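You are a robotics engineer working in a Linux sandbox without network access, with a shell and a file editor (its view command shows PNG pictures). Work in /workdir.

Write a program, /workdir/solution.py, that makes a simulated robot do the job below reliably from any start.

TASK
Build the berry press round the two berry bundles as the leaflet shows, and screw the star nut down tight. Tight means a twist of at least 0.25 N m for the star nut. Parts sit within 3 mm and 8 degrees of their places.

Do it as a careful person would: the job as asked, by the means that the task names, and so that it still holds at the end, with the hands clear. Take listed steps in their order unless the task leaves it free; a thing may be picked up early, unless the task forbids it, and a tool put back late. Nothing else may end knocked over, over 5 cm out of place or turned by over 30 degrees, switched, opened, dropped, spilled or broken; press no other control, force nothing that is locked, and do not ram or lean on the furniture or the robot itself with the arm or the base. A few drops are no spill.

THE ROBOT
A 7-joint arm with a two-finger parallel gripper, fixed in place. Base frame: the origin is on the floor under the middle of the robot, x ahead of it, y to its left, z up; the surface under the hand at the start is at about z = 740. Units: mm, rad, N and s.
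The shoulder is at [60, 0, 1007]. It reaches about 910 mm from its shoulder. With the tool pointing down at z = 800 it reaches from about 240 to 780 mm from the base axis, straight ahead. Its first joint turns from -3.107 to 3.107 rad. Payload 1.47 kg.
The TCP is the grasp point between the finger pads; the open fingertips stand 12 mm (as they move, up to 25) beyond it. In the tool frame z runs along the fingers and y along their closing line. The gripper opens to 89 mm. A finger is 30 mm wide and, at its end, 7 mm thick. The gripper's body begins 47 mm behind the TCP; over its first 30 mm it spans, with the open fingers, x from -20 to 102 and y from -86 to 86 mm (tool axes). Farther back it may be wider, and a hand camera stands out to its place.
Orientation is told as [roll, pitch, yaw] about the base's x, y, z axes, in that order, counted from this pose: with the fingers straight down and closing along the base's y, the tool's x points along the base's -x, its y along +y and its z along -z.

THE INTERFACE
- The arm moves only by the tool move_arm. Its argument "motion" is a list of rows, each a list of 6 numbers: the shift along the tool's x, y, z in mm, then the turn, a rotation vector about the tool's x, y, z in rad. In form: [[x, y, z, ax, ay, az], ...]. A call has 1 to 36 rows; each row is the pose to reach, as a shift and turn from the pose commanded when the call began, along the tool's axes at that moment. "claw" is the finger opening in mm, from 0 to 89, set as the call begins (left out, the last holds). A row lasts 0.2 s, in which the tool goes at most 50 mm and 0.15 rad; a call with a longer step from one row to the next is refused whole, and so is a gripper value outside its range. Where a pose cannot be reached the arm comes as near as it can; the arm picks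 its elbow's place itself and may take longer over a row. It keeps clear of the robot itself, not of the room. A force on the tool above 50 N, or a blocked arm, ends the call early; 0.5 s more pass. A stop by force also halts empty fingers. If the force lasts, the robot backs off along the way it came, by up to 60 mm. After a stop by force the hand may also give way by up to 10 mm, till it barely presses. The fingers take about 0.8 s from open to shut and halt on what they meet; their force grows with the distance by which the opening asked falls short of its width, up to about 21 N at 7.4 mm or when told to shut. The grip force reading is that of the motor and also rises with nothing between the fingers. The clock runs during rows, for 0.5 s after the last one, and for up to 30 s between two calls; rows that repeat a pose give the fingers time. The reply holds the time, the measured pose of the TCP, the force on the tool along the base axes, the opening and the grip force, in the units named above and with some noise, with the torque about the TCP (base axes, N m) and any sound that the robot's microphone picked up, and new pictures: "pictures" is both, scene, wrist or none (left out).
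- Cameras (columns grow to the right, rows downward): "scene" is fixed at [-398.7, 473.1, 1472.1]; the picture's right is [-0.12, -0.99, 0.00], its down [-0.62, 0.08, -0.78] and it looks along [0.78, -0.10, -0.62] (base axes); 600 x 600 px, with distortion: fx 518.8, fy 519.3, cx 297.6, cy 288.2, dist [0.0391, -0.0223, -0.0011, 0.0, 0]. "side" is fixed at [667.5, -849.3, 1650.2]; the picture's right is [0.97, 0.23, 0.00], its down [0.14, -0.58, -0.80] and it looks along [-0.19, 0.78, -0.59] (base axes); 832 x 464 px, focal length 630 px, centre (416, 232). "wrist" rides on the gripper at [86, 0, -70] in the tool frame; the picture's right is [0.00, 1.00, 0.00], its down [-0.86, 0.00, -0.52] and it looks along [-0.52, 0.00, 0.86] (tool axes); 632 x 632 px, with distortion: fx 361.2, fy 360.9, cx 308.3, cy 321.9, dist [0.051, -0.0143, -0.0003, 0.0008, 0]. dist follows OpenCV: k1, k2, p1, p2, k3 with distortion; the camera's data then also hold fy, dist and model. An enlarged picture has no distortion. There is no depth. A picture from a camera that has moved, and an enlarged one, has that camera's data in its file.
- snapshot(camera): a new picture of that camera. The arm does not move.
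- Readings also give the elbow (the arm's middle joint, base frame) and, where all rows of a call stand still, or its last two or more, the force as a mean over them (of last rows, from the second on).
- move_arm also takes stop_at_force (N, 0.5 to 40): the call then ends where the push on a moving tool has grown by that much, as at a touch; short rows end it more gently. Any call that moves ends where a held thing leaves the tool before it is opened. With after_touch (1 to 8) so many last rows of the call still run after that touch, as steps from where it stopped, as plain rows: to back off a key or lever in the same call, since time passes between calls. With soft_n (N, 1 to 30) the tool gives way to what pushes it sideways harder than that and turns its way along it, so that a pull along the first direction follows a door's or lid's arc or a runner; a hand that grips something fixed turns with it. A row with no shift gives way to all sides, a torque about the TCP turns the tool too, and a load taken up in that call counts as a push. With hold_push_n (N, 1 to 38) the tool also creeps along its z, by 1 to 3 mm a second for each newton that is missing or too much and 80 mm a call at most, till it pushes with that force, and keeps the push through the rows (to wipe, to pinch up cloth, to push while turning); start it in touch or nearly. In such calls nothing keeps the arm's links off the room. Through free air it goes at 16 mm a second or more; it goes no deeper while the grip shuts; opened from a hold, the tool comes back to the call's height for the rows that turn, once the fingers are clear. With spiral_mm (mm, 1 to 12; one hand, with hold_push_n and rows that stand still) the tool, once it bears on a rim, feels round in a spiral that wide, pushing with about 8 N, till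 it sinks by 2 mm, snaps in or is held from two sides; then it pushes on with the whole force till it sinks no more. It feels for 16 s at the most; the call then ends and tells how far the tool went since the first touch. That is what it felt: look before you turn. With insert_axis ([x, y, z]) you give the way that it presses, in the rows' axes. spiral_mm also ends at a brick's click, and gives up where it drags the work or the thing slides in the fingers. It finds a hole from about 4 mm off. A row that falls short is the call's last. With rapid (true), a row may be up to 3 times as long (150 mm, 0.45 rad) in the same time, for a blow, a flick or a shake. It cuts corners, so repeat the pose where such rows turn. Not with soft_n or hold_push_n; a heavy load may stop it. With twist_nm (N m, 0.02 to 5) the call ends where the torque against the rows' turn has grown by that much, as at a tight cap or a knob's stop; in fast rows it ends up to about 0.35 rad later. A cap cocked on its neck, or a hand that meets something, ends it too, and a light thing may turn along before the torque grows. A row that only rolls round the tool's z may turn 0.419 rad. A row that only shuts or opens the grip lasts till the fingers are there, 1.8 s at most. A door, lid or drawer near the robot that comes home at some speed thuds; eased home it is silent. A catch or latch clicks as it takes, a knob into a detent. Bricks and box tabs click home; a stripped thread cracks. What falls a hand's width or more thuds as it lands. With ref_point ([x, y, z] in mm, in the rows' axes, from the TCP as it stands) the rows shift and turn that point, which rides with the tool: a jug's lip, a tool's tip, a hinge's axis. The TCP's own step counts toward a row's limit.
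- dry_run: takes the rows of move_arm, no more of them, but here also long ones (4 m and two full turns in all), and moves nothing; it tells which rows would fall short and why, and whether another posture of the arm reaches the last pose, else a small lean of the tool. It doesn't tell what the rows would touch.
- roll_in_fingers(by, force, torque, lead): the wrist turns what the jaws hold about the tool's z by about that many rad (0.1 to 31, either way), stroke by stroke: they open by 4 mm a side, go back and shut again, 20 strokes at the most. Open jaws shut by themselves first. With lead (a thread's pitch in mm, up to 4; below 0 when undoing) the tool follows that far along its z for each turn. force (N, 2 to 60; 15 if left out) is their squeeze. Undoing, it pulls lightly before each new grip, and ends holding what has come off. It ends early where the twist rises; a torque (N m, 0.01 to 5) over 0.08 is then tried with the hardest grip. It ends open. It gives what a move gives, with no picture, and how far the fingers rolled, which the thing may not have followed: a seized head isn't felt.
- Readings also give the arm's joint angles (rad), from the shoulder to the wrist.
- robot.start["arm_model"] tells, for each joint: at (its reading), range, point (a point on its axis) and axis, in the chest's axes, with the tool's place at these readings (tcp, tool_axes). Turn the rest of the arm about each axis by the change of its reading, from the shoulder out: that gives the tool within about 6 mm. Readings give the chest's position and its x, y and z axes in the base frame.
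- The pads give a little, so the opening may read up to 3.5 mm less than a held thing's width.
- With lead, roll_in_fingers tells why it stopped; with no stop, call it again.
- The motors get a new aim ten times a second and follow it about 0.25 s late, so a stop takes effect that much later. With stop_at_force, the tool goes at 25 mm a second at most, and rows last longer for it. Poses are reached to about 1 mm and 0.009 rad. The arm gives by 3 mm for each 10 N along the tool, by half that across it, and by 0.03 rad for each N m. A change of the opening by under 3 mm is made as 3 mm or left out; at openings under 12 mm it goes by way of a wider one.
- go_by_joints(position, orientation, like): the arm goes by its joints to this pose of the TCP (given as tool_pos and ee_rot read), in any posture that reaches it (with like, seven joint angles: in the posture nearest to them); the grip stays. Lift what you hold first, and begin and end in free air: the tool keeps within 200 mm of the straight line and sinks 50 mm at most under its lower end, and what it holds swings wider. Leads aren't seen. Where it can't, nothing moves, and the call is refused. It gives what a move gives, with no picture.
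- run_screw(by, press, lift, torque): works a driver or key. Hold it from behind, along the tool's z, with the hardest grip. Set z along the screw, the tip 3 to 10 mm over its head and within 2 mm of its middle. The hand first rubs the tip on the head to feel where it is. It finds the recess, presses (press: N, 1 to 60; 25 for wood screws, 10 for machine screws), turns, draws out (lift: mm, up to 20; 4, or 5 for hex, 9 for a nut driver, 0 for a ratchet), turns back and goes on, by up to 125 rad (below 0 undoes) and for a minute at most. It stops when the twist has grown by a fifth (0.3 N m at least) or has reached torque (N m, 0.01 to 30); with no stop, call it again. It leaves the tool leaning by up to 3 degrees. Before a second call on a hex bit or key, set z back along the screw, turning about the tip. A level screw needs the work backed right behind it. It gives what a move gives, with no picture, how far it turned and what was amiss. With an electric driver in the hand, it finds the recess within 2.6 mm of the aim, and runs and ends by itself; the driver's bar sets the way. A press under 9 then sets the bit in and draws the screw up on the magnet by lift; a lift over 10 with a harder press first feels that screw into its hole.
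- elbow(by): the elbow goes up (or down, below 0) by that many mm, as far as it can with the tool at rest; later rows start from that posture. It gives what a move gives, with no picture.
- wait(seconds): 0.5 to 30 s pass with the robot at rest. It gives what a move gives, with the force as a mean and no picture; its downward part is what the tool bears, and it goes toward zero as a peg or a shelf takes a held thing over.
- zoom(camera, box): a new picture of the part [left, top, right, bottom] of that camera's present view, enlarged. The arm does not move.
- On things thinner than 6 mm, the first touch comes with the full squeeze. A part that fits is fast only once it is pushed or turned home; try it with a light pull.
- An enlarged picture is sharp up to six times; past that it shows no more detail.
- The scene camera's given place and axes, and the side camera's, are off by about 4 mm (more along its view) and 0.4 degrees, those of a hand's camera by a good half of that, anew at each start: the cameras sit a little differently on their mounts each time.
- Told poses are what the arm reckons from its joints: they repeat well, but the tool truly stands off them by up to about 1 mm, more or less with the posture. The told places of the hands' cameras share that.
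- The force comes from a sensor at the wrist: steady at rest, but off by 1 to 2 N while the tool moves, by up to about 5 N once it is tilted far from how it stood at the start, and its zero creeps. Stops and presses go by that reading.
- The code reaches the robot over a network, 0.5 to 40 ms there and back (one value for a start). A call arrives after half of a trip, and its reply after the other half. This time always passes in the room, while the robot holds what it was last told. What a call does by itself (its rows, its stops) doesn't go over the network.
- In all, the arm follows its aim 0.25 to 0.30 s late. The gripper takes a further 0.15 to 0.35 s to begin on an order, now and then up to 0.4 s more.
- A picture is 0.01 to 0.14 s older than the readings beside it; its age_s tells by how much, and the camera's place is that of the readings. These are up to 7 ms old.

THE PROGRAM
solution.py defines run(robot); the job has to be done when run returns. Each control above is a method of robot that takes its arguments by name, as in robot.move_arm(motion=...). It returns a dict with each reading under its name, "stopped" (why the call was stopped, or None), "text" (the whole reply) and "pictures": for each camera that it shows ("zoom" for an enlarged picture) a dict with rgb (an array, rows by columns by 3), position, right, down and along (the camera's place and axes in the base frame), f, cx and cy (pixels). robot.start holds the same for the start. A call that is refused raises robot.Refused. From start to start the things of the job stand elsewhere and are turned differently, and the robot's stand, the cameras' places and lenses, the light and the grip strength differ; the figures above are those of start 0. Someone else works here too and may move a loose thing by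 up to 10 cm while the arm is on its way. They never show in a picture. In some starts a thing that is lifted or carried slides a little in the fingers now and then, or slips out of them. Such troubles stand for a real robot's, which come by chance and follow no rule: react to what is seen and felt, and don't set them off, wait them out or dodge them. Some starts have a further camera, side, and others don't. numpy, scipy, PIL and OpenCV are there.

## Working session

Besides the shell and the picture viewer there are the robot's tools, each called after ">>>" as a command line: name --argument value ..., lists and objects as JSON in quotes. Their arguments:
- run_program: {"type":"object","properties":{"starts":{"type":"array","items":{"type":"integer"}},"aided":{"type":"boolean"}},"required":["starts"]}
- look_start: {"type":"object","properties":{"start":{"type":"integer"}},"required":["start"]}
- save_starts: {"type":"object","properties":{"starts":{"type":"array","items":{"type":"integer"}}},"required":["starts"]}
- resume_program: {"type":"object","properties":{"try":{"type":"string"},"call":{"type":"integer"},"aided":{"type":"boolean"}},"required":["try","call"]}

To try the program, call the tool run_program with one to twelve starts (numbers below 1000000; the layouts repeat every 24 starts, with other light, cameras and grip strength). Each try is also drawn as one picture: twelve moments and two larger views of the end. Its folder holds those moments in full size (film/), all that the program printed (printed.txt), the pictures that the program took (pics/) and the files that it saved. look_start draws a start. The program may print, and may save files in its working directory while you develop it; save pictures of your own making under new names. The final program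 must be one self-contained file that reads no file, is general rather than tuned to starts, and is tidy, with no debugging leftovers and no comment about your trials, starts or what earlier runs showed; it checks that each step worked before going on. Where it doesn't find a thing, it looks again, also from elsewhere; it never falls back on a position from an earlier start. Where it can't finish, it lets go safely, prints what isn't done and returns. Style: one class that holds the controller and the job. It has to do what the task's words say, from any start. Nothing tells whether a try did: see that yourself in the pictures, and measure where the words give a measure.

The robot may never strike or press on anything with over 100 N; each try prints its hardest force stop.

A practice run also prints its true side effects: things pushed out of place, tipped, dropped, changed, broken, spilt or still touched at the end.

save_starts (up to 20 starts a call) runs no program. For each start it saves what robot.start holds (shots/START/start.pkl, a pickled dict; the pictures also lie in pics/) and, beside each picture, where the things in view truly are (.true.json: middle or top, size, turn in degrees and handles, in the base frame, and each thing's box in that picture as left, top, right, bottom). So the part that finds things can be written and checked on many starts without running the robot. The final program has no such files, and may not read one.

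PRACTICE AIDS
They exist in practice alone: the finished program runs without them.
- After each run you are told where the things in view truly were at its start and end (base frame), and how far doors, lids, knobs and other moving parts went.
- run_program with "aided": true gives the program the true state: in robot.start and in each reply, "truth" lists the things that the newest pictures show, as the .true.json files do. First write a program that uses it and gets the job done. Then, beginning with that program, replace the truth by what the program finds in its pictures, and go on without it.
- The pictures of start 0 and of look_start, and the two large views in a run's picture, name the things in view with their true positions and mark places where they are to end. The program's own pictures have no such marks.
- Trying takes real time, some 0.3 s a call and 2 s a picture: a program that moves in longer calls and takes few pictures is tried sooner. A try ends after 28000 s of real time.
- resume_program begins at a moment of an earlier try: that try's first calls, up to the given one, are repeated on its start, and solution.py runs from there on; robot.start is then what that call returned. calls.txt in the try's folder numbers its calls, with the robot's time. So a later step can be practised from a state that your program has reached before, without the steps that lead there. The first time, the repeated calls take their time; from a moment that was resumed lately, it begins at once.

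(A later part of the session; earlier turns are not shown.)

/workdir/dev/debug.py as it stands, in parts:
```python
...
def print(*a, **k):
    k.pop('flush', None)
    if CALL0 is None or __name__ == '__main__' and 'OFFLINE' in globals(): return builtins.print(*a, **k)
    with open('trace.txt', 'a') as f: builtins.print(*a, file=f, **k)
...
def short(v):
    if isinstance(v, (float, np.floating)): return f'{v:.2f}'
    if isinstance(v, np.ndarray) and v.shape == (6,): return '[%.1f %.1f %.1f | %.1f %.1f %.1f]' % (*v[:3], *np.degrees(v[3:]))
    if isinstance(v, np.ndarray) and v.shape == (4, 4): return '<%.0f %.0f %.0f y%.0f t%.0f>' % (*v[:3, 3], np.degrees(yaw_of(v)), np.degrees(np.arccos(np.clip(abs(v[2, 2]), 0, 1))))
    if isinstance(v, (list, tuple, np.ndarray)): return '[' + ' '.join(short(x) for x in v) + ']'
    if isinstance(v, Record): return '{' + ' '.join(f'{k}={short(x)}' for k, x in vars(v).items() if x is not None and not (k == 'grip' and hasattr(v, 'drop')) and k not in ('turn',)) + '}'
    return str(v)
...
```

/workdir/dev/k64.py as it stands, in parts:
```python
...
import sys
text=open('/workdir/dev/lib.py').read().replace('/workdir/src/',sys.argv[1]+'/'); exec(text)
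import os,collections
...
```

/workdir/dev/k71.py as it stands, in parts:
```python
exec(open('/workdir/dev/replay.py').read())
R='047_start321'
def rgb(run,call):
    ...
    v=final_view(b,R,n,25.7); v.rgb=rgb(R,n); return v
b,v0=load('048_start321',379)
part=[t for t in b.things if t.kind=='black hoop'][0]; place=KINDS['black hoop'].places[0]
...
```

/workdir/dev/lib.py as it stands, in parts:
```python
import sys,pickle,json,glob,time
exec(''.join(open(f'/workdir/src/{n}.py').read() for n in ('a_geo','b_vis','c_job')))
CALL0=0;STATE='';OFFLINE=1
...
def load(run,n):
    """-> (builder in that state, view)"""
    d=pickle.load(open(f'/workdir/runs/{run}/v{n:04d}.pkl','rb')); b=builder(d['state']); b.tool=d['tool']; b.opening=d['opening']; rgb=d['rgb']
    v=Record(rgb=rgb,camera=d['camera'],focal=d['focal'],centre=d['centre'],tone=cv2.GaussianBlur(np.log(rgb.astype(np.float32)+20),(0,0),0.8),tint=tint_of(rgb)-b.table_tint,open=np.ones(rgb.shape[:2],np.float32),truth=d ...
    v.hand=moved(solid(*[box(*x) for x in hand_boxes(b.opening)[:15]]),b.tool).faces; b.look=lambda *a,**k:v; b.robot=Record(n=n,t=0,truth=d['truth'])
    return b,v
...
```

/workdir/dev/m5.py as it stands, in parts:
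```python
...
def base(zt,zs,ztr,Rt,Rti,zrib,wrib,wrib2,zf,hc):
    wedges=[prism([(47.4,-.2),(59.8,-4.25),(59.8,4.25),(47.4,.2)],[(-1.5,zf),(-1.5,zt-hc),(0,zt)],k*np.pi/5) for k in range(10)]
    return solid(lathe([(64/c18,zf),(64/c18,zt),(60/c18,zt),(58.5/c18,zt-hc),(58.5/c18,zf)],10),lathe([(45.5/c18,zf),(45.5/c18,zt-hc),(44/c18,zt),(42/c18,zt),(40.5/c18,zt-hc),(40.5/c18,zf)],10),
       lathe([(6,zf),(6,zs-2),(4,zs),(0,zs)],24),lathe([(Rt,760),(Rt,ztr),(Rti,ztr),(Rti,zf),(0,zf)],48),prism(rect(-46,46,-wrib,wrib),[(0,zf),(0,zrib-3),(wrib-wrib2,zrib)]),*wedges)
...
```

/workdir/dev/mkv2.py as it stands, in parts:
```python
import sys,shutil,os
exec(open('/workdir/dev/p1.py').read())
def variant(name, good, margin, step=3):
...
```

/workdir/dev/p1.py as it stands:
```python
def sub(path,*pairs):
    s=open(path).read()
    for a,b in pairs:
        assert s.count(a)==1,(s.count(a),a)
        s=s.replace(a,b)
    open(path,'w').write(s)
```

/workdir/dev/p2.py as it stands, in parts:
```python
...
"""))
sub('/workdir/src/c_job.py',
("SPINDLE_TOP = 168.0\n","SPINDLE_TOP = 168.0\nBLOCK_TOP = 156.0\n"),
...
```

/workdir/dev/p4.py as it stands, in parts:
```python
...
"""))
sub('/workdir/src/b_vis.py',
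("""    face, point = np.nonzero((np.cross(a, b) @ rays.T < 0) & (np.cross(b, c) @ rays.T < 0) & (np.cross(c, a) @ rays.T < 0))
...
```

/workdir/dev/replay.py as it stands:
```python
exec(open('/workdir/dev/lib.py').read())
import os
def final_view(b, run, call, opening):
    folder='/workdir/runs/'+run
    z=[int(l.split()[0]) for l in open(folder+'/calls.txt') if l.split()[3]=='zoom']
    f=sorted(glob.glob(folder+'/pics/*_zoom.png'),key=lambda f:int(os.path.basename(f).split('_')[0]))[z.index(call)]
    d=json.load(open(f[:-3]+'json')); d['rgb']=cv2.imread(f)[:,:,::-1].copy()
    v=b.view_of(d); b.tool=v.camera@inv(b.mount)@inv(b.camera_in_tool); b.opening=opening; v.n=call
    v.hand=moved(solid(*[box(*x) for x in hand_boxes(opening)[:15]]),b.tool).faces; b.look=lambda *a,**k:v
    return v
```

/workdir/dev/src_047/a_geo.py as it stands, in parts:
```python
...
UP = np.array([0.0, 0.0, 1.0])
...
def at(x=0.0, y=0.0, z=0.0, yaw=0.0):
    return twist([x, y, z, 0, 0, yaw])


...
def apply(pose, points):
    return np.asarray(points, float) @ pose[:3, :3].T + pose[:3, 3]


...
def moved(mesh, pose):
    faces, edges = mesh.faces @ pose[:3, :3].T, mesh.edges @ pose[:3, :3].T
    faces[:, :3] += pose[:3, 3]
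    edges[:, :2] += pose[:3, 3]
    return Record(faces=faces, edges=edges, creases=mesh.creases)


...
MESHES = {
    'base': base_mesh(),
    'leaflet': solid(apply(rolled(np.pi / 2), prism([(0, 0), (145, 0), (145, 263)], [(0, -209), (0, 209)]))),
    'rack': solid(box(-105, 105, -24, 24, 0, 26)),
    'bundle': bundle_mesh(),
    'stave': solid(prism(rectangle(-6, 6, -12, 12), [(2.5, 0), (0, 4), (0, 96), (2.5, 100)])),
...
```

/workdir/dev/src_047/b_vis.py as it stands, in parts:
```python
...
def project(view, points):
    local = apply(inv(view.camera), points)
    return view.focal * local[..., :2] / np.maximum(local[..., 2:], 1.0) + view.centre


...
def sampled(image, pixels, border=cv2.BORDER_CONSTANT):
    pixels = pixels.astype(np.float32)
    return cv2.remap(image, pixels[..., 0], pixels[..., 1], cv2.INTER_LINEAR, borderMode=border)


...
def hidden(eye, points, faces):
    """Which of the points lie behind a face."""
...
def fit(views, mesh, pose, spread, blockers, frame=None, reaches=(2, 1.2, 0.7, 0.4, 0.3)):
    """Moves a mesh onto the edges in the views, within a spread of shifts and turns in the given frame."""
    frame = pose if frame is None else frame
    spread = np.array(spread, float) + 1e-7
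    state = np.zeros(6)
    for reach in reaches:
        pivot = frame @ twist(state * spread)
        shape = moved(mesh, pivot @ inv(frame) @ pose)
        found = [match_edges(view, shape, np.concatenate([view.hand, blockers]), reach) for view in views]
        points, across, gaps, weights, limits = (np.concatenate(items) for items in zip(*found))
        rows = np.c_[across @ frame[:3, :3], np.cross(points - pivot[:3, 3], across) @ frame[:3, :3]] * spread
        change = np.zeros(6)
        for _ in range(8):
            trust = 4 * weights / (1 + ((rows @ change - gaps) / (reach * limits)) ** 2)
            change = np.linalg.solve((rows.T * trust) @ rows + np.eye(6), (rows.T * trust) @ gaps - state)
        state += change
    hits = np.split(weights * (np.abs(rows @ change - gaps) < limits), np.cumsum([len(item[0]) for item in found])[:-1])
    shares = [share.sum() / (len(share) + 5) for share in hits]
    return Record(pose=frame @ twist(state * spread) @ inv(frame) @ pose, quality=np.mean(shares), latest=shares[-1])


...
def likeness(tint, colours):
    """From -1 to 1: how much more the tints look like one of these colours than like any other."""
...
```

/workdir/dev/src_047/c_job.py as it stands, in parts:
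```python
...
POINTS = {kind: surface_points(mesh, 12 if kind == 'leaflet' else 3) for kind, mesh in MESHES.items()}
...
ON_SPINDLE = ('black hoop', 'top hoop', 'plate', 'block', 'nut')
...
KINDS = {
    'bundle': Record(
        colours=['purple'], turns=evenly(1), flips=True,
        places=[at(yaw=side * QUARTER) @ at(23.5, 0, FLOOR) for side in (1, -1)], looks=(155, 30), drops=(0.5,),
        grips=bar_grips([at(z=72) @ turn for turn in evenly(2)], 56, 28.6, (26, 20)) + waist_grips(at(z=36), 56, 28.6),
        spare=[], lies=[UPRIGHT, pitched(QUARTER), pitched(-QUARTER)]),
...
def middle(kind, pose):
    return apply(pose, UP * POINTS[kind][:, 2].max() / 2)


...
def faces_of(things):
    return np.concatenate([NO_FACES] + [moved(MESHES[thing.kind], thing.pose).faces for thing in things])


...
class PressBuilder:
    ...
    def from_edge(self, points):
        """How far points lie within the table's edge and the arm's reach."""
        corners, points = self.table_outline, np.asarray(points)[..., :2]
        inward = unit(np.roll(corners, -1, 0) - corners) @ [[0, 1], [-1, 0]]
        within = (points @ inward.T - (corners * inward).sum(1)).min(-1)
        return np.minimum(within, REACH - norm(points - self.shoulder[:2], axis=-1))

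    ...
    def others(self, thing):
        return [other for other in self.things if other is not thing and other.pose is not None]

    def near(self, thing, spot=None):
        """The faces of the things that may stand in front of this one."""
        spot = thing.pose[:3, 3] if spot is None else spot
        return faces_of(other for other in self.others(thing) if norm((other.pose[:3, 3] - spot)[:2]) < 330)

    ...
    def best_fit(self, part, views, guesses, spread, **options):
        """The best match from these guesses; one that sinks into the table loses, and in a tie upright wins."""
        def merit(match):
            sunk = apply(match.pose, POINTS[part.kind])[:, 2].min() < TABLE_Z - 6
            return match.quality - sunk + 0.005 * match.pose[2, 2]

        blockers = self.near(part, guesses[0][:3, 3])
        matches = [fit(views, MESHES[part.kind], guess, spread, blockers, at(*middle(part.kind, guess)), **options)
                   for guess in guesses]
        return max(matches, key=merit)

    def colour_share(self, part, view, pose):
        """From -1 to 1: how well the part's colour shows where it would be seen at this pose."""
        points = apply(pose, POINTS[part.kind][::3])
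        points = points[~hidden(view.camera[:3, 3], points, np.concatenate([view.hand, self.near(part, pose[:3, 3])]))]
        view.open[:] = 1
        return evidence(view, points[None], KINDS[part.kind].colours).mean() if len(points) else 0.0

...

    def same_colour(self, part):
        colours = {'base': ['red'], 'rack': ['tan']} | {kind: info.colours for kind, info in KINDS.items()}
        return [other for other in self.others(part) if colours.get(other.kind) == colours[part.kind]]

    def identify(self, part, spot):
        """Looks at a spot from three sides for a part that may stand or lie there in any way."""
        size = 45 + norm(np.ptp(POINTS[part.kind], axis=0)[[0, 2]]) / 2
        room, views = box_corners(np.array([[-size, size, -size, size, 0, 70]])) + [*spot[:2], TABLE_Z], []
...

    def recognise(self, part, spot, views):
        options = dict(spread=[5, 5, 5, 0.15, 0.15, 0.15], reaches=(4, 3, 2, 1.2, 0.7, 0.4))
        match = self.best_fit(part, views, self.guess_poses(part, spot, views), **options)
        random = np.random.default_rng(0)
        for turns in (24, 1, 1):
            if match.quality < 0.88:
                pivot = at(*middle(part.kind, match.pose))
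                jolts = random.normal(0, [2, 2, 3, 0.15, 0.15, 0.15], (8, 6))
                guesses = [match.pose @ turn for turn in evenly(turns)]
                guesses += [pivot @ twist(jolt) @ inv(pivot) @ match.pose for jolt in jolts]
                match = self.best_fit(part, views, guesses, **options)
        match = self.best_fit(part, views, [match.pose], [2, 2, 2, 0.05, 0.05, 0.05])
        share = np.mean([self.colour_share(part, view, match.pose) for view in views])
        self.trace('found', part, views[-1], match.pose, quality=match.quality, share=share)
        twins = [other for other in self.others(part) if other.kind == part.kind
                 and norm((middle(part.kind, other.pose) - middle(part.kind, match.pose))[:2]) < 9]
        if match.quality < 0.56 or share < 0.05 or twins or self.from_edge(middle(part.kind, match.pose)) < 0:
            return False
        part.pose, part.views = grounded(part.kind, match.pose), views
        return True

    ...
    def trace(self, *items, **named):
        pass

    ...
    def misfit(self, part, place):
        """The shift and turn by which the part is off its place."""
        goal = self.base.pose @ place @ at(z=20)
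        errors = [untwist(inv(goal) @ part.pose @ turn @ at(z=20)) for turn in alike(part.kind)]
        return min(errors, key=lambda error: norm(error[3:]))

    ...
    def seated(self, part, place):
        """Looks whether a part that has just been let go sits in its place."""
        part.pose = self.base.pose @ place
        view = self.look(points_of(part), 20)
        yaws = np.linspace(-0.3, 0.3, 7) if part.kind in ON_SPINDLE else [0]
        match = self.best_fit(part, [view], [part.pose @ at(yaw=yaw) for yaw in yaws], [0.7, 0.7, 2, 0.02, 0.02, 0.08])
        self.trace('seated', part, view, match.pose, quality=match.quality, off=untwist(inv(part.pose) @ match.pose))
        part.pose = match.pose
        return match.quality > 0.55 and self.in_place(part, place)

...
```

View /tmp/f3.png

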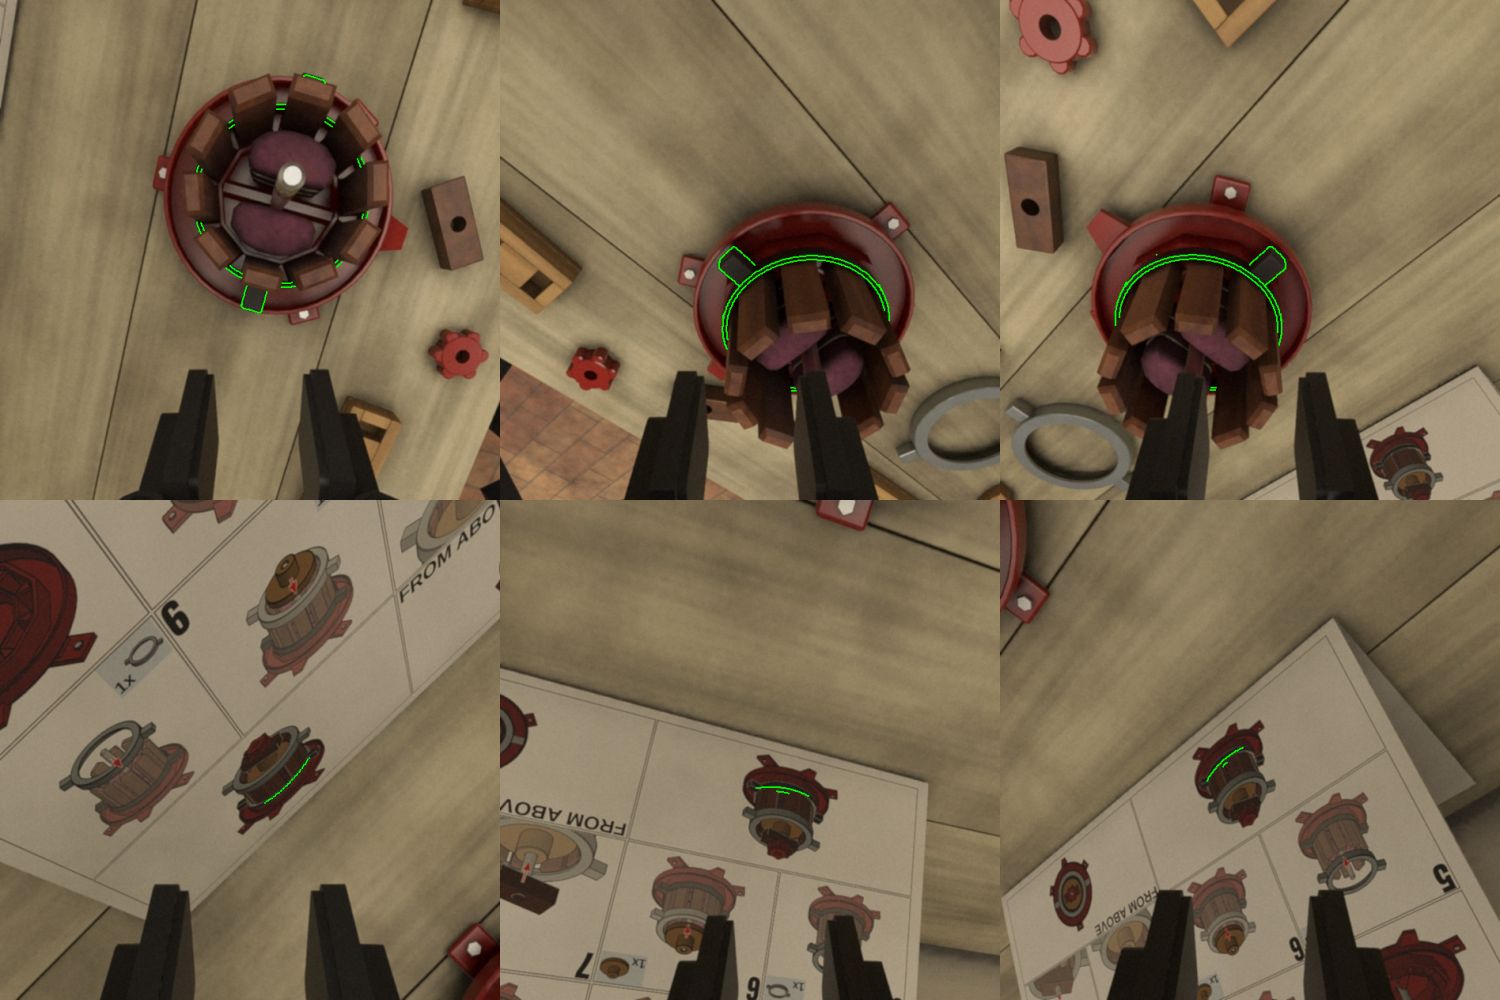

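```bash
cd /workdir && cat > dev/k72.py <<'E'
"""k72.py SRC: seated() on saved views, with noise and with the expected place turned."""
import sys
text=open('/workdir/dev/lib.py').read().replace('/workdir/src/',sys.argv[1]+'/'); exec(text)
import os,re,collections
cv2.setNumThreads(1)
cases=collections.defaultdict(list)
for f in sorted(glob.glob('/workdir/runs/*/trace.txt')):
    run=f.split('/')[-2]
    if run<'026': continue
    for l in open(f):
        m=re.match(r'#(\d+) t\d+ seated (black hoop|top hoop|plate|block) quality=(\S+) off=\[(.*?)\]',l)
        if m and os.path.exists(f'/workdir/runs/{run}/v{int(m[1]):04d}.pkl'):
            off=np.array(m[4].replace('|','').split(),float)
            if float(m[3])>.7 and np.abs(off[:5]).max()<1.6 and (abs(off[5])<2.5 or m[2]=='plate'): cases[m[2]].append((run,int(m[1])))
for kind,items in cases.items():
    res=collections.defaultdict(list); qs=[]
    for run,n in items[-16:]:
        b,v=load(run,n); got={}; b.trace=lambda *a,**k:got.update(k)
        part=[t for t in b.things if t.kind==kind][0]; place=KINDS[kind].places[0]; part.leeway=2.5
        rng=np.random.default_rng(n); poses=[t.pose for t in b.things]
        for turn in (0,0,0,0,.14,-.14,.22,-.3):
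            if turn and kind=='plate': continue
            e=at(*rng.normal(0,.35,3))
            for t,p in zip(b.things,poses): t.pose=None if p is None else e@p
            ok=b.seated(part,place@at(yaw=turn)); res[abs(turn)].append(bool(ok))
            if not turn: qs.append(got['quality'])
    print(kind,len(items),{k:f'{sum(x)}/{len(x)}' for k,x in res.items()},'q min/med',short(min(qs)),short(np.median(qs)),flush=True)
E
python - <<'E'
exec(open('/workdir/dev/p1.py').read())
sub('/workdir/src/c_job.py',("""        yaws = np.linspace(-0.3, 0.3, 7) if part.kind in ON_SPINDLE else [0]
        match = self.best_fit(part, [view], [part.pose @ at(yaw=yaw) for yaw in yaws], [0.7, 0.7, 2, 0.02, 0.02, 0.08])
""","""        spread = [0.7, 0.7, 2, 0.02, 0.02, 0.08]
        match = self.best_fit(part, [view], [part.pose], spread)
        if part.kind in ON_SPINDLE:
            # A turned hoop whose lug is out of sight fits as well as a straight one, so it has to fit clearly better.
            guesses = [part.pose @ at(yaw=yaw) for yaw in np.linspace(-0.3, 0.3, 7)]
            turned = self.best_fit(part, [view], guesses, spread)
            match = turned if turned.quality > match.quality + 0.06 else match
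"""))
E
cd /tmp; (OMP_NUM_THREADS=1 python /workdir/dev/k72.py /workdir/dev/src_047 > /tmp/o4.txt 2>&1 &) ; OMP_NUM_THREADS=1 timeout 560 python /workdir/dev/k72.py /workdir/src > /tmp/o5.txt 2>&1; while pgrep -f k72.py >/dev/null; do sleep 2; done; echo old; cat /tmp/o4.txt; echo new; cat /tmp/o5.txt
```

```text
old
block 18 {0: '64/64', 0.14: '0/32', 0.22: '0/16', 0.3: '0/16'} q min/med 0.93 0.96
black hoop 16 {0: '64/64', 0.14: '0/32', 0.22: '0/16', 0.3: '0/16'} q min/med 0.77 0.91
plate 17 {0: '64/64'} q min/med 0.92 0.95
top hoop 16 {0: '64/64', 0.14: '0/32', 0.22: '0/16', 0.3: '0/16'} q min/med 0.92 0.96
new
block 18 {0: '64/64', 0.14: '0/32', 0.22: '0/16', 0.3: '0/16'} q min/med 0.93 0.96
black hoop 16 {0: '64/64', 0.14: '6/32', 0.22: '1/16', 0.3: '1/16'} q min/med 0.77 0.91
plate 17 {0: '64/64'} q min/med 0.86 0.95
top hoop 16 {0: '64/64', 0.14: '14/32', 0.22: '7/16', 0.3: '4/16'} q min/med 0.92 0.96
```

```bash
cd /workdir && cp dev/src_047/c_job.py src/c_job.py && cmp solution.py dev/final_047.py && python - <<'E'
exec(open('/workdir/dev/p1.py').read())
sub('/workdir/src/c_job.py',("""        match = self.best_fit(part, [view], [part.pose @ at(yaw=yaw) for yaw in yaws], [0.7, 0.7, 2, 0.02, 0.02, 0.08])
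""","""        guesses = [part.pose @ at(0, 0, z, yaw) for z, yaw in product((0, 1.5), yaws)]
        match = self.best_fit(part, [view], guesses, [0.7, 0.7, 2, 0.02, 0.02, 0.08])
"""))
E
cat > dev/k73.py <<'E'
import sys
text=open('/workdir/dev/lib.py').read().replace('/workdir/src/',sys.argv[1]+'/'); exec(text)
exec(open('/workdir/dev/replay.py').read().split('\n',1)[1])
cv2.setNumThreads(1)
b,v0=load('048_start321',379)
part=[t for t in b.things if t.kind=='black hoop'][0]; place=KINDS['black hoop'].places[0]
got={}; b.trace=lambda tag,*a,**k:got.update(k)
rng=np.random.default_rng(0); poses=[t.pose for t in b.things]
v=final_view(b,'047_start321',407,25.7); out=[]
for k in range(40):
    e=at(*rng.normal(0,.35,3))
    for t,p in zip(b.things,poses): t.pose=e@p
    out.append((b.seated(part,place),got['quality'],b.misfit(part,place)[2]))
out=np.array(out,float); print(sys.argv[1],int(out[:,0].sum()),'of',len(out),'q',out[:,1].min(),np.median(out[:,1]),'z',np.median(out[:,2]))
E
cd /tmp; (OMP_NUM_THREADS=1 python /workdir/dev/k73.py /workdir/dev/src_047 > /tmp/o4.txt 2>&1;  OMP_NUM_THREADS=1 python /workdir/dev/k73.py /workdir/src >> /tmp/o4.txt 2>&1 ) & OMP_NUM_THREADS=1 timeout 560 python /workdir/dev/k72.py /workdir/src > /tmp/o5.txt 2>&1; wait; cat /tmp/o4.txt /tmp/o5.txt
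```

```text
/workdir/dev/src_047 30 of 40 q 0.7600011825561523 0.8197419345378876 z -1.431812357127498
/workdir/src 33 of 40 q 0.7600011825561523 0.8284566402435303 z -1.1964968019085038
block 18 {0: '64/64', 0.14: '0/32', 0.22: '0/16', 0.3: '0/16'} q min/med 0.93 0.96
black hoop 16 {0: '64/64', 0.14: '0/32', 0.22: '0/16', 0.3: '0/16'} q min/med 0.77 0.92
plate 17 {0: '64/64'} q min/med 0.92 0.95
top hoop 16 {0: '64/64', 0.14: '0/32', 0.22: '0/16', 0.3: '0/16'} q min/med 0.92 0.96
```

```bash
cd /workdir && cp dev/src_047/c_job.py src/c_job.py && python - <<'E'
exec(open('/workdir/dev/p1.py').read())
sub('/workdir/src/c_job.py',("""        match = self.best_fit(part, [view], [part.pose @ at(yaw=yaw) for yaw in yaws], [0.7, 0.7, 2, 0.02, 0.02, 0.08])
""","""        matches = [self.best_fit(part, [view], [part.pose @ at(yaw=yaw)], [0.7, 0.7, 2, 0.02, 0.02, 0.08])
                   for yaw in yaws]
        # A pose that shows a well-fitting lug beats one that hides the lug behind a finger.
        match = max(matches, key=lambda match: (match.quality - 0.7) * match.edge_count)
"""))
sub('/workdir/src/b_vis.py',("""quality=np.mean(shares), latest=shares[-1])""","""quality=np.mean(shares), latest=shares[-1],
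                  edge_count=len(points))"""))
E
cd /tmp; (OMP_NUM_THREADS=1 python /workdir/dev/k73.py /workdir/src > /tmp/o4.txt 2>&1 ) & OMP_NUM_THREADS=1 timeout 560 python /workdir/dev/k72.py /workdir/src > /tmp/o5.txt 2>&1; wait; cat /tmp/o4.txt /tmp/o5.txt
```

```text
/workdir/src 29 of 40 q 0.7600011825561523 0.8197419345378876 z -1.431812357127498
block 18 {0: '64/64', 0.14: '0/32', 0.22: '0/16', 0.3: '0/16'} q min/med 0.93 0.96
black hoop 16 {0: '64/64', 0.14: '0/32', 0.22: '0/16', 0.3: '0/16'} q min/med 0.77 0.91
plate 17 {0: '64/64'} q min/med 0.92 0.95
top hoop 16 {0: '64/64', 0.14: '0/32', 0.22: '0/16', 0.3: '0/16'} q min/med 0.92 0.96
```

```bash
cd /workdir && cat > dev/k74.py <<'E'
exec(open('/workdir/dev/replay.py').read())
cv2.setNumThreads(1)
b,v0=load('048_start321',379)
part=[t for t in b.things if t.kind=='black hoop'][0]; place=KINDS['black hoop'].places[0]
got={}; b.trace=lambda tag,*a,**k:got.update(k)
rng=np.random.default_rng(0); poses=[t.pose for t in b.things]
v=final_view(b,'047_start321',407,25.7); shown=0
for k in range(40):
    e=at(*rng.normal(0,.35,3))
    for t,p in zip(b.things,poses): t.pose=e@p
    if not b.seated(part,place):
        print('FAIL',short(e[:3,3]),short(got['quality']),short(b.misfit(part,place)))
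        for name,blk in (('all',b.near(part)),('no base',faces_of(t for t in b.others(part) if t.kind=='stave'))):
            line=''
            for yaw in np.linspace(-.3,.3,7):
                g=b.base.pose@place@at(yaw=yaw); m=fit([v],MESHES[part.kind],g,[0.7,0.7,2,.02,.02,.08],blk,at(*middle(part.kind,g)))
                part.pose=m.pose; f=b.misfit(part,place); line+=f' {np.degrees(f[5]):4.0f}° z{f[2]:4.1f} q{m.quality:.2f} n{m.edge_count} |'
            print('  ',name,line)
        shown+=1
        if shown==4: break
E
OMP_NUM_THREADS=1 python dev/k74.py
```

```text
FAIL [0.46 0.33 -0.25] 0.77 [1.6 0.7 -1.1 | -0.2 -0.7 12.4]
   all   -16° z-1.1 q0.73 n209 |  -12° z-1.1 q0.74 n213 |   -5° z-1.1 q0.67 n218 |   -0° z-1.3 q0.73 n221 |    6° z-1.1 q0.69 n218 |   12° z-1.1 q0.77 n210 |   18° z-1.1 q0.71 n210 |
   no base   -16° z-1.3 q0.69 n283 |  -12° z-1.3 q0.69 n288 |   -5° z-1.1 q0.73 n293 |   -0° z-1.1 q0.83 n295 |    7° z-1.2 q0.74 n299 |   13° z-1.2 q0.75 n290 |   18° z-1.3 q0.72 n289 |
FAIL [0.14 0.36 -0.04] 0.77 [1.4 0.5 -1.3 | -0.1 -0.7 12.4]
   all   -17° z-1.3 q0.70 n210 |  -12° z-1.3 q0.74 n213 |   -5° z-1.3 q0.69 n218 |   -0° z-1.5 q0.75 n221 |    7° z-1.3 q0.69 n216 |   12° z-1.3 q0.77 n213 |   18° z-1.3 q0.76 n209 |
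   no base   -17° z-1.5 q0.68 n286 |  -12° z-1.4 q0.71 n285 |   -5° z-1.6 q0.68 n296 |   -0° z-1.3 q0.83 n299 |    7° z-1.5 q0.72 n302 |   13° z-1.6 q0.72 n295 |   18° z-1.5 q0.73 n291 |
FAIL [0.47 0.27 0.09] 0.76 [1.6 0.7 -1.4 | -0.1 -0.6 12.4]
   all   -16° z-1.5 q0.73 n208 |  -12° z-1.4 q0.74 n210 |   -5° z-1.5 q0.67 n214 |   -0° z-1.6 q0.72 n219 |    7° z-1.5 q0.65 n216 |   12° z-1.4 q0.76 n208 |   18° z-1.5 q0.71 n207 |
   no base   -16° z-1.6 q0.70 n283 |  -12° z-1.6 q0.70 n285 |   -5° z-1.5 q0.71 n291 |   -0° z-1.4 q0.83 n295 |    7° z-1.5 q0.73 n299 |   13° z-1.6 q0.73 n293 |   18° z-1.5 q0.70 n289 |
FAIL [0.63 0.46 0.13] 0.77 [1.6 0.9 -1.4 | -0.2 -0.7 12.4]
   all   -16° z-1.4 q0.74 n207 |  -12° z-1.4 q0.75 n210 |   -5° z-1.4 q0.69 n213 |   -0° z-1.6 q0.76 n219 |    7° z-1.5 q0.69 n216 |   12° z-1.4 q0.77 n209 |   18° z-1.4 q0.73 n208 |
   no base   -16° z-1.6 q0.71 n283 |  -12° z-1.6 q0.70 n280 |   -5° z-1.5 q0.72 n291 |   -0° z-1.5 q0.83 n295 |    7° z-1.6 q0.72 n297 |   13° z-1.6 q0.73 n292 |   18° z-1.7 q0.70 n285 |
```

```bash
cd /workdir && cp dev/src_047/*.py src/ && python - <<'E'
exec(open('/workdir/dev/p1.py').read())
sub('/workdir/src/c_job.py',
("""        blockers = self.near(part, guesses[0][:3, 3])
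        matches""","""        blockers = self.near(part, guesses[0][:3, 3])
        # Lowered a little, what the part rests on cannot hide its lower edge.
        blockers[:, :3] -= 2.5 * UP
        matches"""),
("""    def same_colour(self, part):
        colours = {'base': ['red'], 'rack': ['tan']} | {kind: info.colours for kind, info in KINDS.items()}
        return [other for other in self.others(part) if colours.get(other.kind) == colours[part.kind]]
""","""    def same_colour(self, part):
        \"\"\"The other things that show this part's colour; the leaflet's drawings show them all.\"\"\"
        own = KINDS[part.kind].colours
        colours = {'base': ['red'], 'rack': ['tan'], 'leaflet': own}
        colours |= {kind: info.colours for kind, info in KINDS.items()}
        return [other for other in self.others(part) if colours[other.kind] == own]
"""),
("""        twins = [other for other in self.others(part) if other.kind == part.kind
                 and norm((middle(part.kind, other.pose) - middle(part.kind, match.pose))[:2]) < 9]
        if match.quality < 0.56 or share < 0.05 or twins or self.from_edge(middle(part.kind, match.pose)) < 0:
            return False
""","""        centre = middle(part.kind, match.pose)
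        # Over the base, a part takes on some of its red.
        least_share = -0.4 if norm((centre - self.base.pose[:3, 3])[:2]) < 8 else 0.05
        if match.quality < 0.56 or share < least_share or not self.can_be_at(part, centre):
            return False
"""),
("""    def recognise(self, part, spot, views):
""","""    def can_be_at(self, part, centre):
        \"\"\"Whether a spot is over the table, outside the leaflet's stand and not taken by a part of the same kind.\"\"\"
        twins = [middle(part.kind, other.pose) for other in self.others(part) if other.kind == part.kind]
        leaflet = faces_of(thing for thing in self.things if thing.kind == 'leaflet')
        return (self.from_edge(centre) > 0 and not hidden(centre + 500 * UP, centre[None], leaflet)[0]
                and all(norm((twin - centre)[:2]) > 9 for twin in twins))

    def recognise(self, part, spot, views):
"""))
E
cd /tmp; (OMP_NUM_THREADS=1 python /workdir/dev/k73.py /workdir/src > /tmp/o4.txt 2>&1;  OMP_NUM_THREADS=1 python /workdir/dev/k71.py 2>&1 | tail -9 >> /tmp/o4.txt ) & OMP_NUM_THREADS=1 timeout 560 python /workdir/dev/k72.py /workdir/src > /tmp/o5.txt 2>&1; wait; cat /tmp/o4.txt /tmp/o5.txt; grep -h " found " /workdir/runs/0[2-4]*/trace.txt | awk '{print $4,$5,$6,$7}' | wc -l
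```

```text
/workdir/src 40 of 40 q 0.7572461366653442 0.8629563748836517 z -1.2005269411104678
[0.16 0.06 0.11] True 0.85 [0.7 0.8 -1.5 | -0.9 -0.4 -0.2]
found {'quality': '0.65', 'share': '-0.16'} <552 267 780 y135 t0>
True
[[740.08 473.84 775.  ]
 [725.71 413.75 775.  ]
 [711.43 471.79 775.  ]]
found {'quality': '0.54', 'share': '0.16'} <784 495 826 y164 t68>
False
leaflet ['<771 372 740 y43 t0>']
block 18 {0: '64/64', 0.14: '0/32', 0.22: '0/16', 0.3: '0/16'} q min/med 0.93 0.96
black hoop 16 {0: '64/64', 0.14: '0/32', 0.22: '0/16', 0.3: '0/16'} q min/med 0.86 0.92
plate 17 {0: '64/64'} q min/med 0.91 0.95
top hoop 16 {0: '64/64', 0.14: '0/32', 0.22: '0/16', 0.3: '0/16'} q min/med 0.92 0.96
170
```

```bash
cd /workdir && cat > dev/k75.py <<'E'
"""k75.py PART: recognise() again on saved triples."""
import sys
exec(open('/workdir/dev/replay.py').read())
import re
cv2.setNumThreads(1)
if sys.argv[1]=='absent':
    for run,calls,kinds,final in (('047_start321',(414,417,420),('top hoop','plate','block','nut'),True),):
        for kind in kinds:
            b,_=load('048_start321',379); views=[final_view(b,run,n,25.7) for n in calls]
            [t for t in b.things if t.kind=='black hoop'][0].pose=b.base.pose@KINDS['black hoop'].places[0]
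            part=[t for t in b.things if t.kind==kind][0]; part.last_pose=b.base.pose@KINDS[kind].places[0]; part.pose=None
            b.trace=lambda tag,p,view,pose,**k:print(kind,{n:short(x) for n,x in k.items()},short(pose),end=' ')
            print(b.recognise(part,b.base.pose[:3,3],views),flush=True)
    for run in ('048_start321','046_start304','046_start305'):
        lines=open(f'/workdir/runs/{run}/trace.txt').read()
        ns=[int(n) for n in re.findall(r'#(\d+) t\d+ seated stave',lines)][-3:]
        first=sorted(int(f[-8:-4]) for f in glob.glob(f'/workdir/runs/{run}/v*.pkl'))[3:6]
        for name,calls,state in (('staves',ns,ns[-1]),('bare',first,None)):
            b,_=load(run,state or int(re.findall(r'#(\d+) t\d+ inspect bundle',lines)[0])); views=[load(run,n)[1] for n in calls]
            if not state:
                for v in views: v.camera=v.camera@b.mount
            part=[t for t in b.things if t.kind=='black hoop'][0]; part.last_pose=b.base.pose@KINDS['black hoop'].places[0]; part.pose=None
            b.trace=lambda tag,p,view,pose,**k:print(run,name,{n:short(x) for n,x in k.items()},short(pose),short(b.base.pose[:2,3]),end=' ')
            print(b.recognise(part,b.base.pose[:3,3],views),flush=True)
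else:
    cases=[]
    for f in sorted(glob.glob('/workdir/runs/0[34]*/trace.txt')):
        for l in open(f):
            m=re.match(r'#(\d+) t\d+ found (.+?) quality=(\S+) share=(\S+) <(\S+) (\S+) (\S+) ',l)
            if m and float(m[3])>=.56 and float(m[4])>=.05: cases.append((f.split('/')[-2],int(m[1]),m[2],float(m[3]),np.array(m.groups()[4:],float)))
    print(len(cases)); rng=np.random.default_rng(1); bykind={}
    for k in rng.permutation(len(cases)): bykind.setdefault(cases[k][2],[]).append(cases[k])
    for run,n,kind,q,spot in [c for cs in bykind.values() for c in cs[:4]]:
        ns=[k for k in sorted(int(f[-8:-4]) for f in glob.glob(f'/workdir/runs/{run}/v*.pkl')) if n-8<=k<=n][-3:]
        if len(ns)<2: continue
        b,_=load(run,ns[-1]); views=[load(run,k)[1] for k in ns]
        same=[t for t in b.things if t.kind==kind and t.place is None]
        part=min(same,key=lambda t:-1 if t.pose is None else norm(t.pose[:3,3]-spot))
        got={}; b.trace=lambda tag,p,view,pose,**k:got.update(k,pose=pose)
        ok=b.recognise(part,spot,views)
        print(run,n,kind,ok,f"q {q}->{got['quality']:.2f} gap {cKDTree(apply(got['pose'],POINTS[kind])).query(spot)[0]:.0f} origin {norm(got['pose'][:3,3]-spot):.0f}",flush=True)
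E
cd /tmp; (OMP_NUM_THREADS=1 timeout 540 python /workdir/dev/k75.py absent > /tmp/o4.txt 2>&1) & OMP_NUM_THREADS=1 timeout 540 python /workdir/dev/k75.py old > /tmp/o5.txt 2>&1; wait; cat /tmp/o4.txt /tmp/o5.txt
```

```text
top hoop {'quality': '0.42', 'share': '-0.91'} <539 261 819 y123 t84> False
plate {'quality': '0.58', 'share': '-1.00'} <551 292 784 y-116 t84> False
block {'quality': '0.68', 'share': '-0.09'} <524 307 756 y-50 t30> False
nut {'quality': '0.51', 'share': '-0.57'} <577 245 803 y89 t64> False
048_start321 staves {'quality': '0.69', 'share': '-0.04'} <554 318 798 y125 t89> [551.92 267.66] False
048_start321 bare {'quality': '0.52', 'share': '-1.00'} <549 269 762 y110 t5> [551.92 267.66] False
046_start304 staves {'quality': '0.61', 'share': '-0.09'} <524 305 775 y128 t14> [516.14 304.17] True
046_start304 bare {'quality': '0.55', 'share': '-1.00'} <515 305 749 y-163 t2> [516.14 304.17] False
046_start305 staves {'quality': '0.70', 'share': '-0.12'} <591 374 780 y-151 t2> [587.64 375.77] True
046_start305 bare {'quality': '0.56', 'share': '-1.00'} <592 376 748 y-97 t2> [587.64 375.77] False
32
044_start297 132 plate True q 0.83->0.83 gap 6 origin 0
044_start297 194 plate True q 0.85->0.85 gap 6 origin 1
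044_start288 97 plate True q 0.79->0.80 gap 6 origin 0
044_start297 238 plate True q 0.82->0.82 gap 6 origin 1
041_start267 430 top hoop True q 0.82->0.82 gap 52 origin 0
041_start269 344 stave True q 0.94->0.93 gap 0 origin 0
041_start269 226 stave True q 0.85->0.85 gap 1 origin 1
041_start269 393 stave True q 0.81->0.80 gap 1 origin 1
030_start233 217 stave True q 0.92->0.92 gap 0 origin 0
046_start304 60 bundle True q 0.9->0.91 gap 1 origin 72
046_start304 110 bundle True q 0.9->0.90 gap 2 origin 0
041_start279 485 block True q 0.9->0.90 gap 1 origin 1
```

```bash
cd /workdir && cat > dev/k76.py <<'E'
exec(open('/workdir/dev/replay.py').read())
import re
cv2.setNumThreads(1)
place=KINDS['black hoop'].places[0]
def tints(b,v):
    part=[t for t in b.things if t.kind=='black hoop'][0]; pose=b.base.pose@place
    P=apply(pose,POINTS['black hoop']); P=P[~hidden(v.camera[:3,3],P,np.concatenate([v.hand,b.near(part,pose[:3,3]),moved(MESHES['black hoop'],pose).faces]))]
    px=project(v,P); ok=((px>1)&(px<v.tone.shape[0]-2)).all(1); P,px=P[ok],px[ok]
    if not len(P): return
    T=sampled(v.tint,px[None])[0]; lug=norm((P-pose[:3,3])[:,:2],axis=1)>67
    f=lambda T:'-' if not len(T) else f'n{len(T)} {short(np.median(T,0))} like {likeness(T[None],["black"]).mean():.2f}'
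    return f'ring {f(T[~lug])} | lug {f(T[lug])} | share {b.colour_share(part,v,pose):.2f}'
b,_=load('048_start321',379)
for n in (407,411,414,417,420): print('in',n,tints(b,final_view(b,'047_start321',n,25.7)))
for f in sorted(glob.glob('/workdir/runs/0[2-4]*/trace.txt'))[-45:]:
    run=f.split('/')[-2]; text=open(f).read()
    m=re.findall(r'#(\d+) t\d+ seated black hoop',text)
    if m and os.path.exists(f'/workdir/runs/{run}/v{int(m[-1]):04d}.pkl'):
        b,v=load(run,int(m[-1])); print('in ',run,tints(b,v))
        m=re.findall(r'#(\d+) t\d+ seated stave',text)
        if m: b,v=load(run,int(m[-1])); print('   out      ',tints(b,v))
E
OMP_NUM_THREADS=1 python dev/k76.py
```

```text
in 407 ring n377 [0.26 0.06 -1.02] like -0.57 | lug n91 [0.06 0.09 -0.80] like 0.35 | share -0.14
in 411 ring n223 [0.20 0.07 -1.15] like -0.33 | lug n93 [0.08 0.14 -0.79] like 0.08 | share -0.18
in 414 ring n159 [0.28 0.10 -1.79] like -0.60 | lug n76 [0.14 0.11 -0.91] like -0.01 | share -0.17
in 417 ring n446 [0.34 0.06 -1.79] like -0.68 | lug n97 [0.09 0.11 -1.21] like 0.21 | share -0.20
in 420 ring n450 [0.46 0.07 -1.72] like -0.72 | lug n97 [0.18 0.08 -1.22] like -0.01 | share -0.31
in  022_start124 ring n353 [0.31 0.03 -1.34] like -0.67 | lug n91 [0.07 0.06 -0.94] like 0.35 | share -0.12
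   out       ring n63 [0.95 -0.00 -1.33] like -1.00 | lug - | share -0.58
in  022_start125 ring n362 [0.27 0.05 -1.10] like -0.62 | lug n91 [0.05 0.11 -0.80] like 0.31 | share -0.07
   out       ring n135 [0.75 -0.01 -1.53] like -1.00 | lug - | share -0.28
in  022_start126 ring n324 [0.26 0.03 -1.39] like -0.53 | lug n91 [0.08 0.02 -1.03] like 0.32 | share -0.05
   out       ring n135 [0.39 0.14 -0.95] like -1.00 | lug - | share -0.28
in  022_start127 ring n361 [0.26 0.09 -0.86] like -0.75 | lug n91 [0.03 0.12 -0.46] like 0.17 | share -0.25
   out       ring n104 [0.18 0.17 -0.11] like -1.00 | lug - | share -0.49
in  022_start128 ring n350 [0.30 0.03 -1.19] like -0.65 | lug n91 [0.06 0.00 -0.95] like 0.28 | share -0.11
   out       ring n73 [0.10 0.16 -0.34] like -0.48 | lug - | share -0.33
in  022_start129 ring n352 [0.22 0.08 -1.02] like -0.53 | lug n91 [0.04 0.12 -0.80] like 0.47 | share -0.08
   out       ring n109 [0.41 0.09 -0.59] like -1.00 | lug - | share -0.59
in  022_start130 ring n338 [0.28 0.05 -1.33] like -0.58 | lug n91 [0.07 0.10 -1.03] like 0.36 | share 0.02
   out       ring n101 [0.54 0.12 -0.88] like -1.00 | lug - | share -0.57
in  022_start131 ring n344 [0.35 0.06 -1.16] like -0.57 | lug n91 [0.08 0.08 -0.78] like 0.15 | share -0.15
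   out       ring n134 [0.40 0.12 -0.94] like -1.00 | lug - | share -0.28
in  022_start132 ring n351 [0.29 0.06 -1.11] like -0.67 | lug n91 [0.07 0.09 -0.84] like 0.30 | share -0.15
   out       ring n94 [0.14 0.17 -0.31] like -0.80 | lug - | share -0.58
in  022_start133 ring n352 [0.27 0.07 -1.11] like -0.54 | lug n91 [0.06 0.10 -0.81] like 0.34 | share -0.03
   out       ring n61 [0.40 0.10 -0.93] like -0.95 | lug - | share -0.57
in  022_start134 ring n379 [0.29 0.04 -1.25] like -0.59 | lug n91 [0.06 0.09 -0.95] like 0.56 | share 0.01
   out       ring n78 [0.64 0.10 -0.89] like -1.00 | lug - | share -0.56
in  022_start135 ring n382 [0.29 0.06 -1.24] like -0.63 | lug n91 [0.05 0.09 -0.94] like 0.35 | share -0.09
   out       ring n61 [0.96 0.02 -1.72] like -1.00 | lug - | share -0.61
in  028_start146 ring n360 [0.24 0.03 -0.93] like -0.56 | lug n91 [0.06 0.07 -0.67] like 0.29 | share -0.10
   out       ring n65 [0.23 0.15 -0.48] like -0.96 | lug - | share -0.54
in  028_start148 ring n371 [0.34 0.01 -1.01] like -0.69 | lug n91 [0.06 0.10 -0.73] like 0.23 | share -0.20
   out       ring n115 [0.08 0.17 -0.28] like -0.52 | lug - | share -0.41
in  028_start150 ring n339 [0.28 0.05 -1.03] like -0.60 | lug n91 [0.07 0.10 -0.75] like 0.22 | share -0.10
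   out       ring n60 [0.65 0.11 -0.93] like -1.00 | lug - | share -0.51
in  028_start152 ring n348 [0.28 0.02 -1.16] like -0.64 | lug n91 [0.06 0.10 -0.86] like 0.52 | share -0.04
   out       ring n65 [0.46 0.09 -0.97] like -0.98 | lug - | share -0.60
in  028_start158 ring n360 [0.29 0.05 -1.21] like -0.66 | lug n91 [0.08 0.08 -0.84] like 0.27 | share -0.17
   out       ring n60 [0.94 0.03 -1.42] like -1.00 | lug - | share -0.57
in  028_start159 ring n359 [0.30 0.05 -1.19] like -0.70 | lug n91 [0.06 0.10 -0.89] like 0.41 | share -0.11
   out       ring n108 [0.14 0.16 -0.40] like -0.66 | lug - | share -0.46
in  028_start160 ring n346 [0.29 0.01 -1.16] like -0.65 | lug n91 [0.06 0.07 -0.84] like 0.32 | share -0.12
   out       ring n134 [0.72 -0.02 -1.46] like -1.00 | lug - | share -0.28
in  028_start162 ring n358 [0.29 0.07 -1.17] like -0.68 | lug n91 [0.06 0.09 -0.90] like 0.32 | share -0.12
   out       ring n88 [0.54 0.08 -0.69] like -1.00 | lug - | share -0.59
in  028_start164 ring n362 [0.32 0.04 -1.07] like -0.68 | lug n91 [0.07 0.11 -0.75] like 0.24 | share -0.21
   out       ring n63 [0.57 0.09 -1.44] like -0.91 | lug - | share -0.51
in  028_start165 ring n353 [0.27 0.07 -0.97] like -0.71 | lug n91 [0.04 0.10 -0.70] like 0.30 | share -0.13
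   out       ring n147 [0.63 0.05 -1.34] like -1.00 | lug - | share -0.28
in  028_start166 ring n355 [0.28 0.06 -0.98] like -0.57 | lug n91 [0.05 0.11 -0.60] like 0.20 | share -0.16
   out       ring n101 [0.29 0.04 -0.59] like -0.99 | lug - | share -0.61
in  028_start167 ring n380 [0.27 0.07 -1.25] like -0.57 | lug n91 [0.06 0.10 -0.95] like 0.49 | share -0.04
   out       ring n153 [0.36 0.15 -0.58] like -1.00 | lug - | share -0.30
in  041_start265 ring n376 [0.29 0.07 -0.96] like -0.72 | lug n91 [0.05 0.11 -0.68] like 0.31 | share -0.16
   out       ring n97 [0.14 0.15 -0.30] like -0.97 | lug - | share -0.61
in  041_start269 ring n357 [0.31 0.04 -0.95] like -0.75 | lug n91 [0.05 0.11 -0.66] like 0.31 | share -0.20
   out       ring n125 [0.42 0.15 -0.84] like -1.00 | lug - | share -0.27
in  041_start279 ring n363 [0.23 0.04 -1.02] like -0.54 | lug n91 [0.05 0.10 -0.73] like 0.46 | share -0.05
   out       ring n74 [0.32 0.12 -0.91] like -0.98 | lug - | share -0.58
in  048_start321 ring n362 [0.24 0.06 -1.10] like -0.62 | lug n91 [0.07 0.08 -0.84] like 0.29 | share -0.16
   out       ring n150 [0.19 0.16 -0.72] like -0.88 | lug - | share -0.58
```

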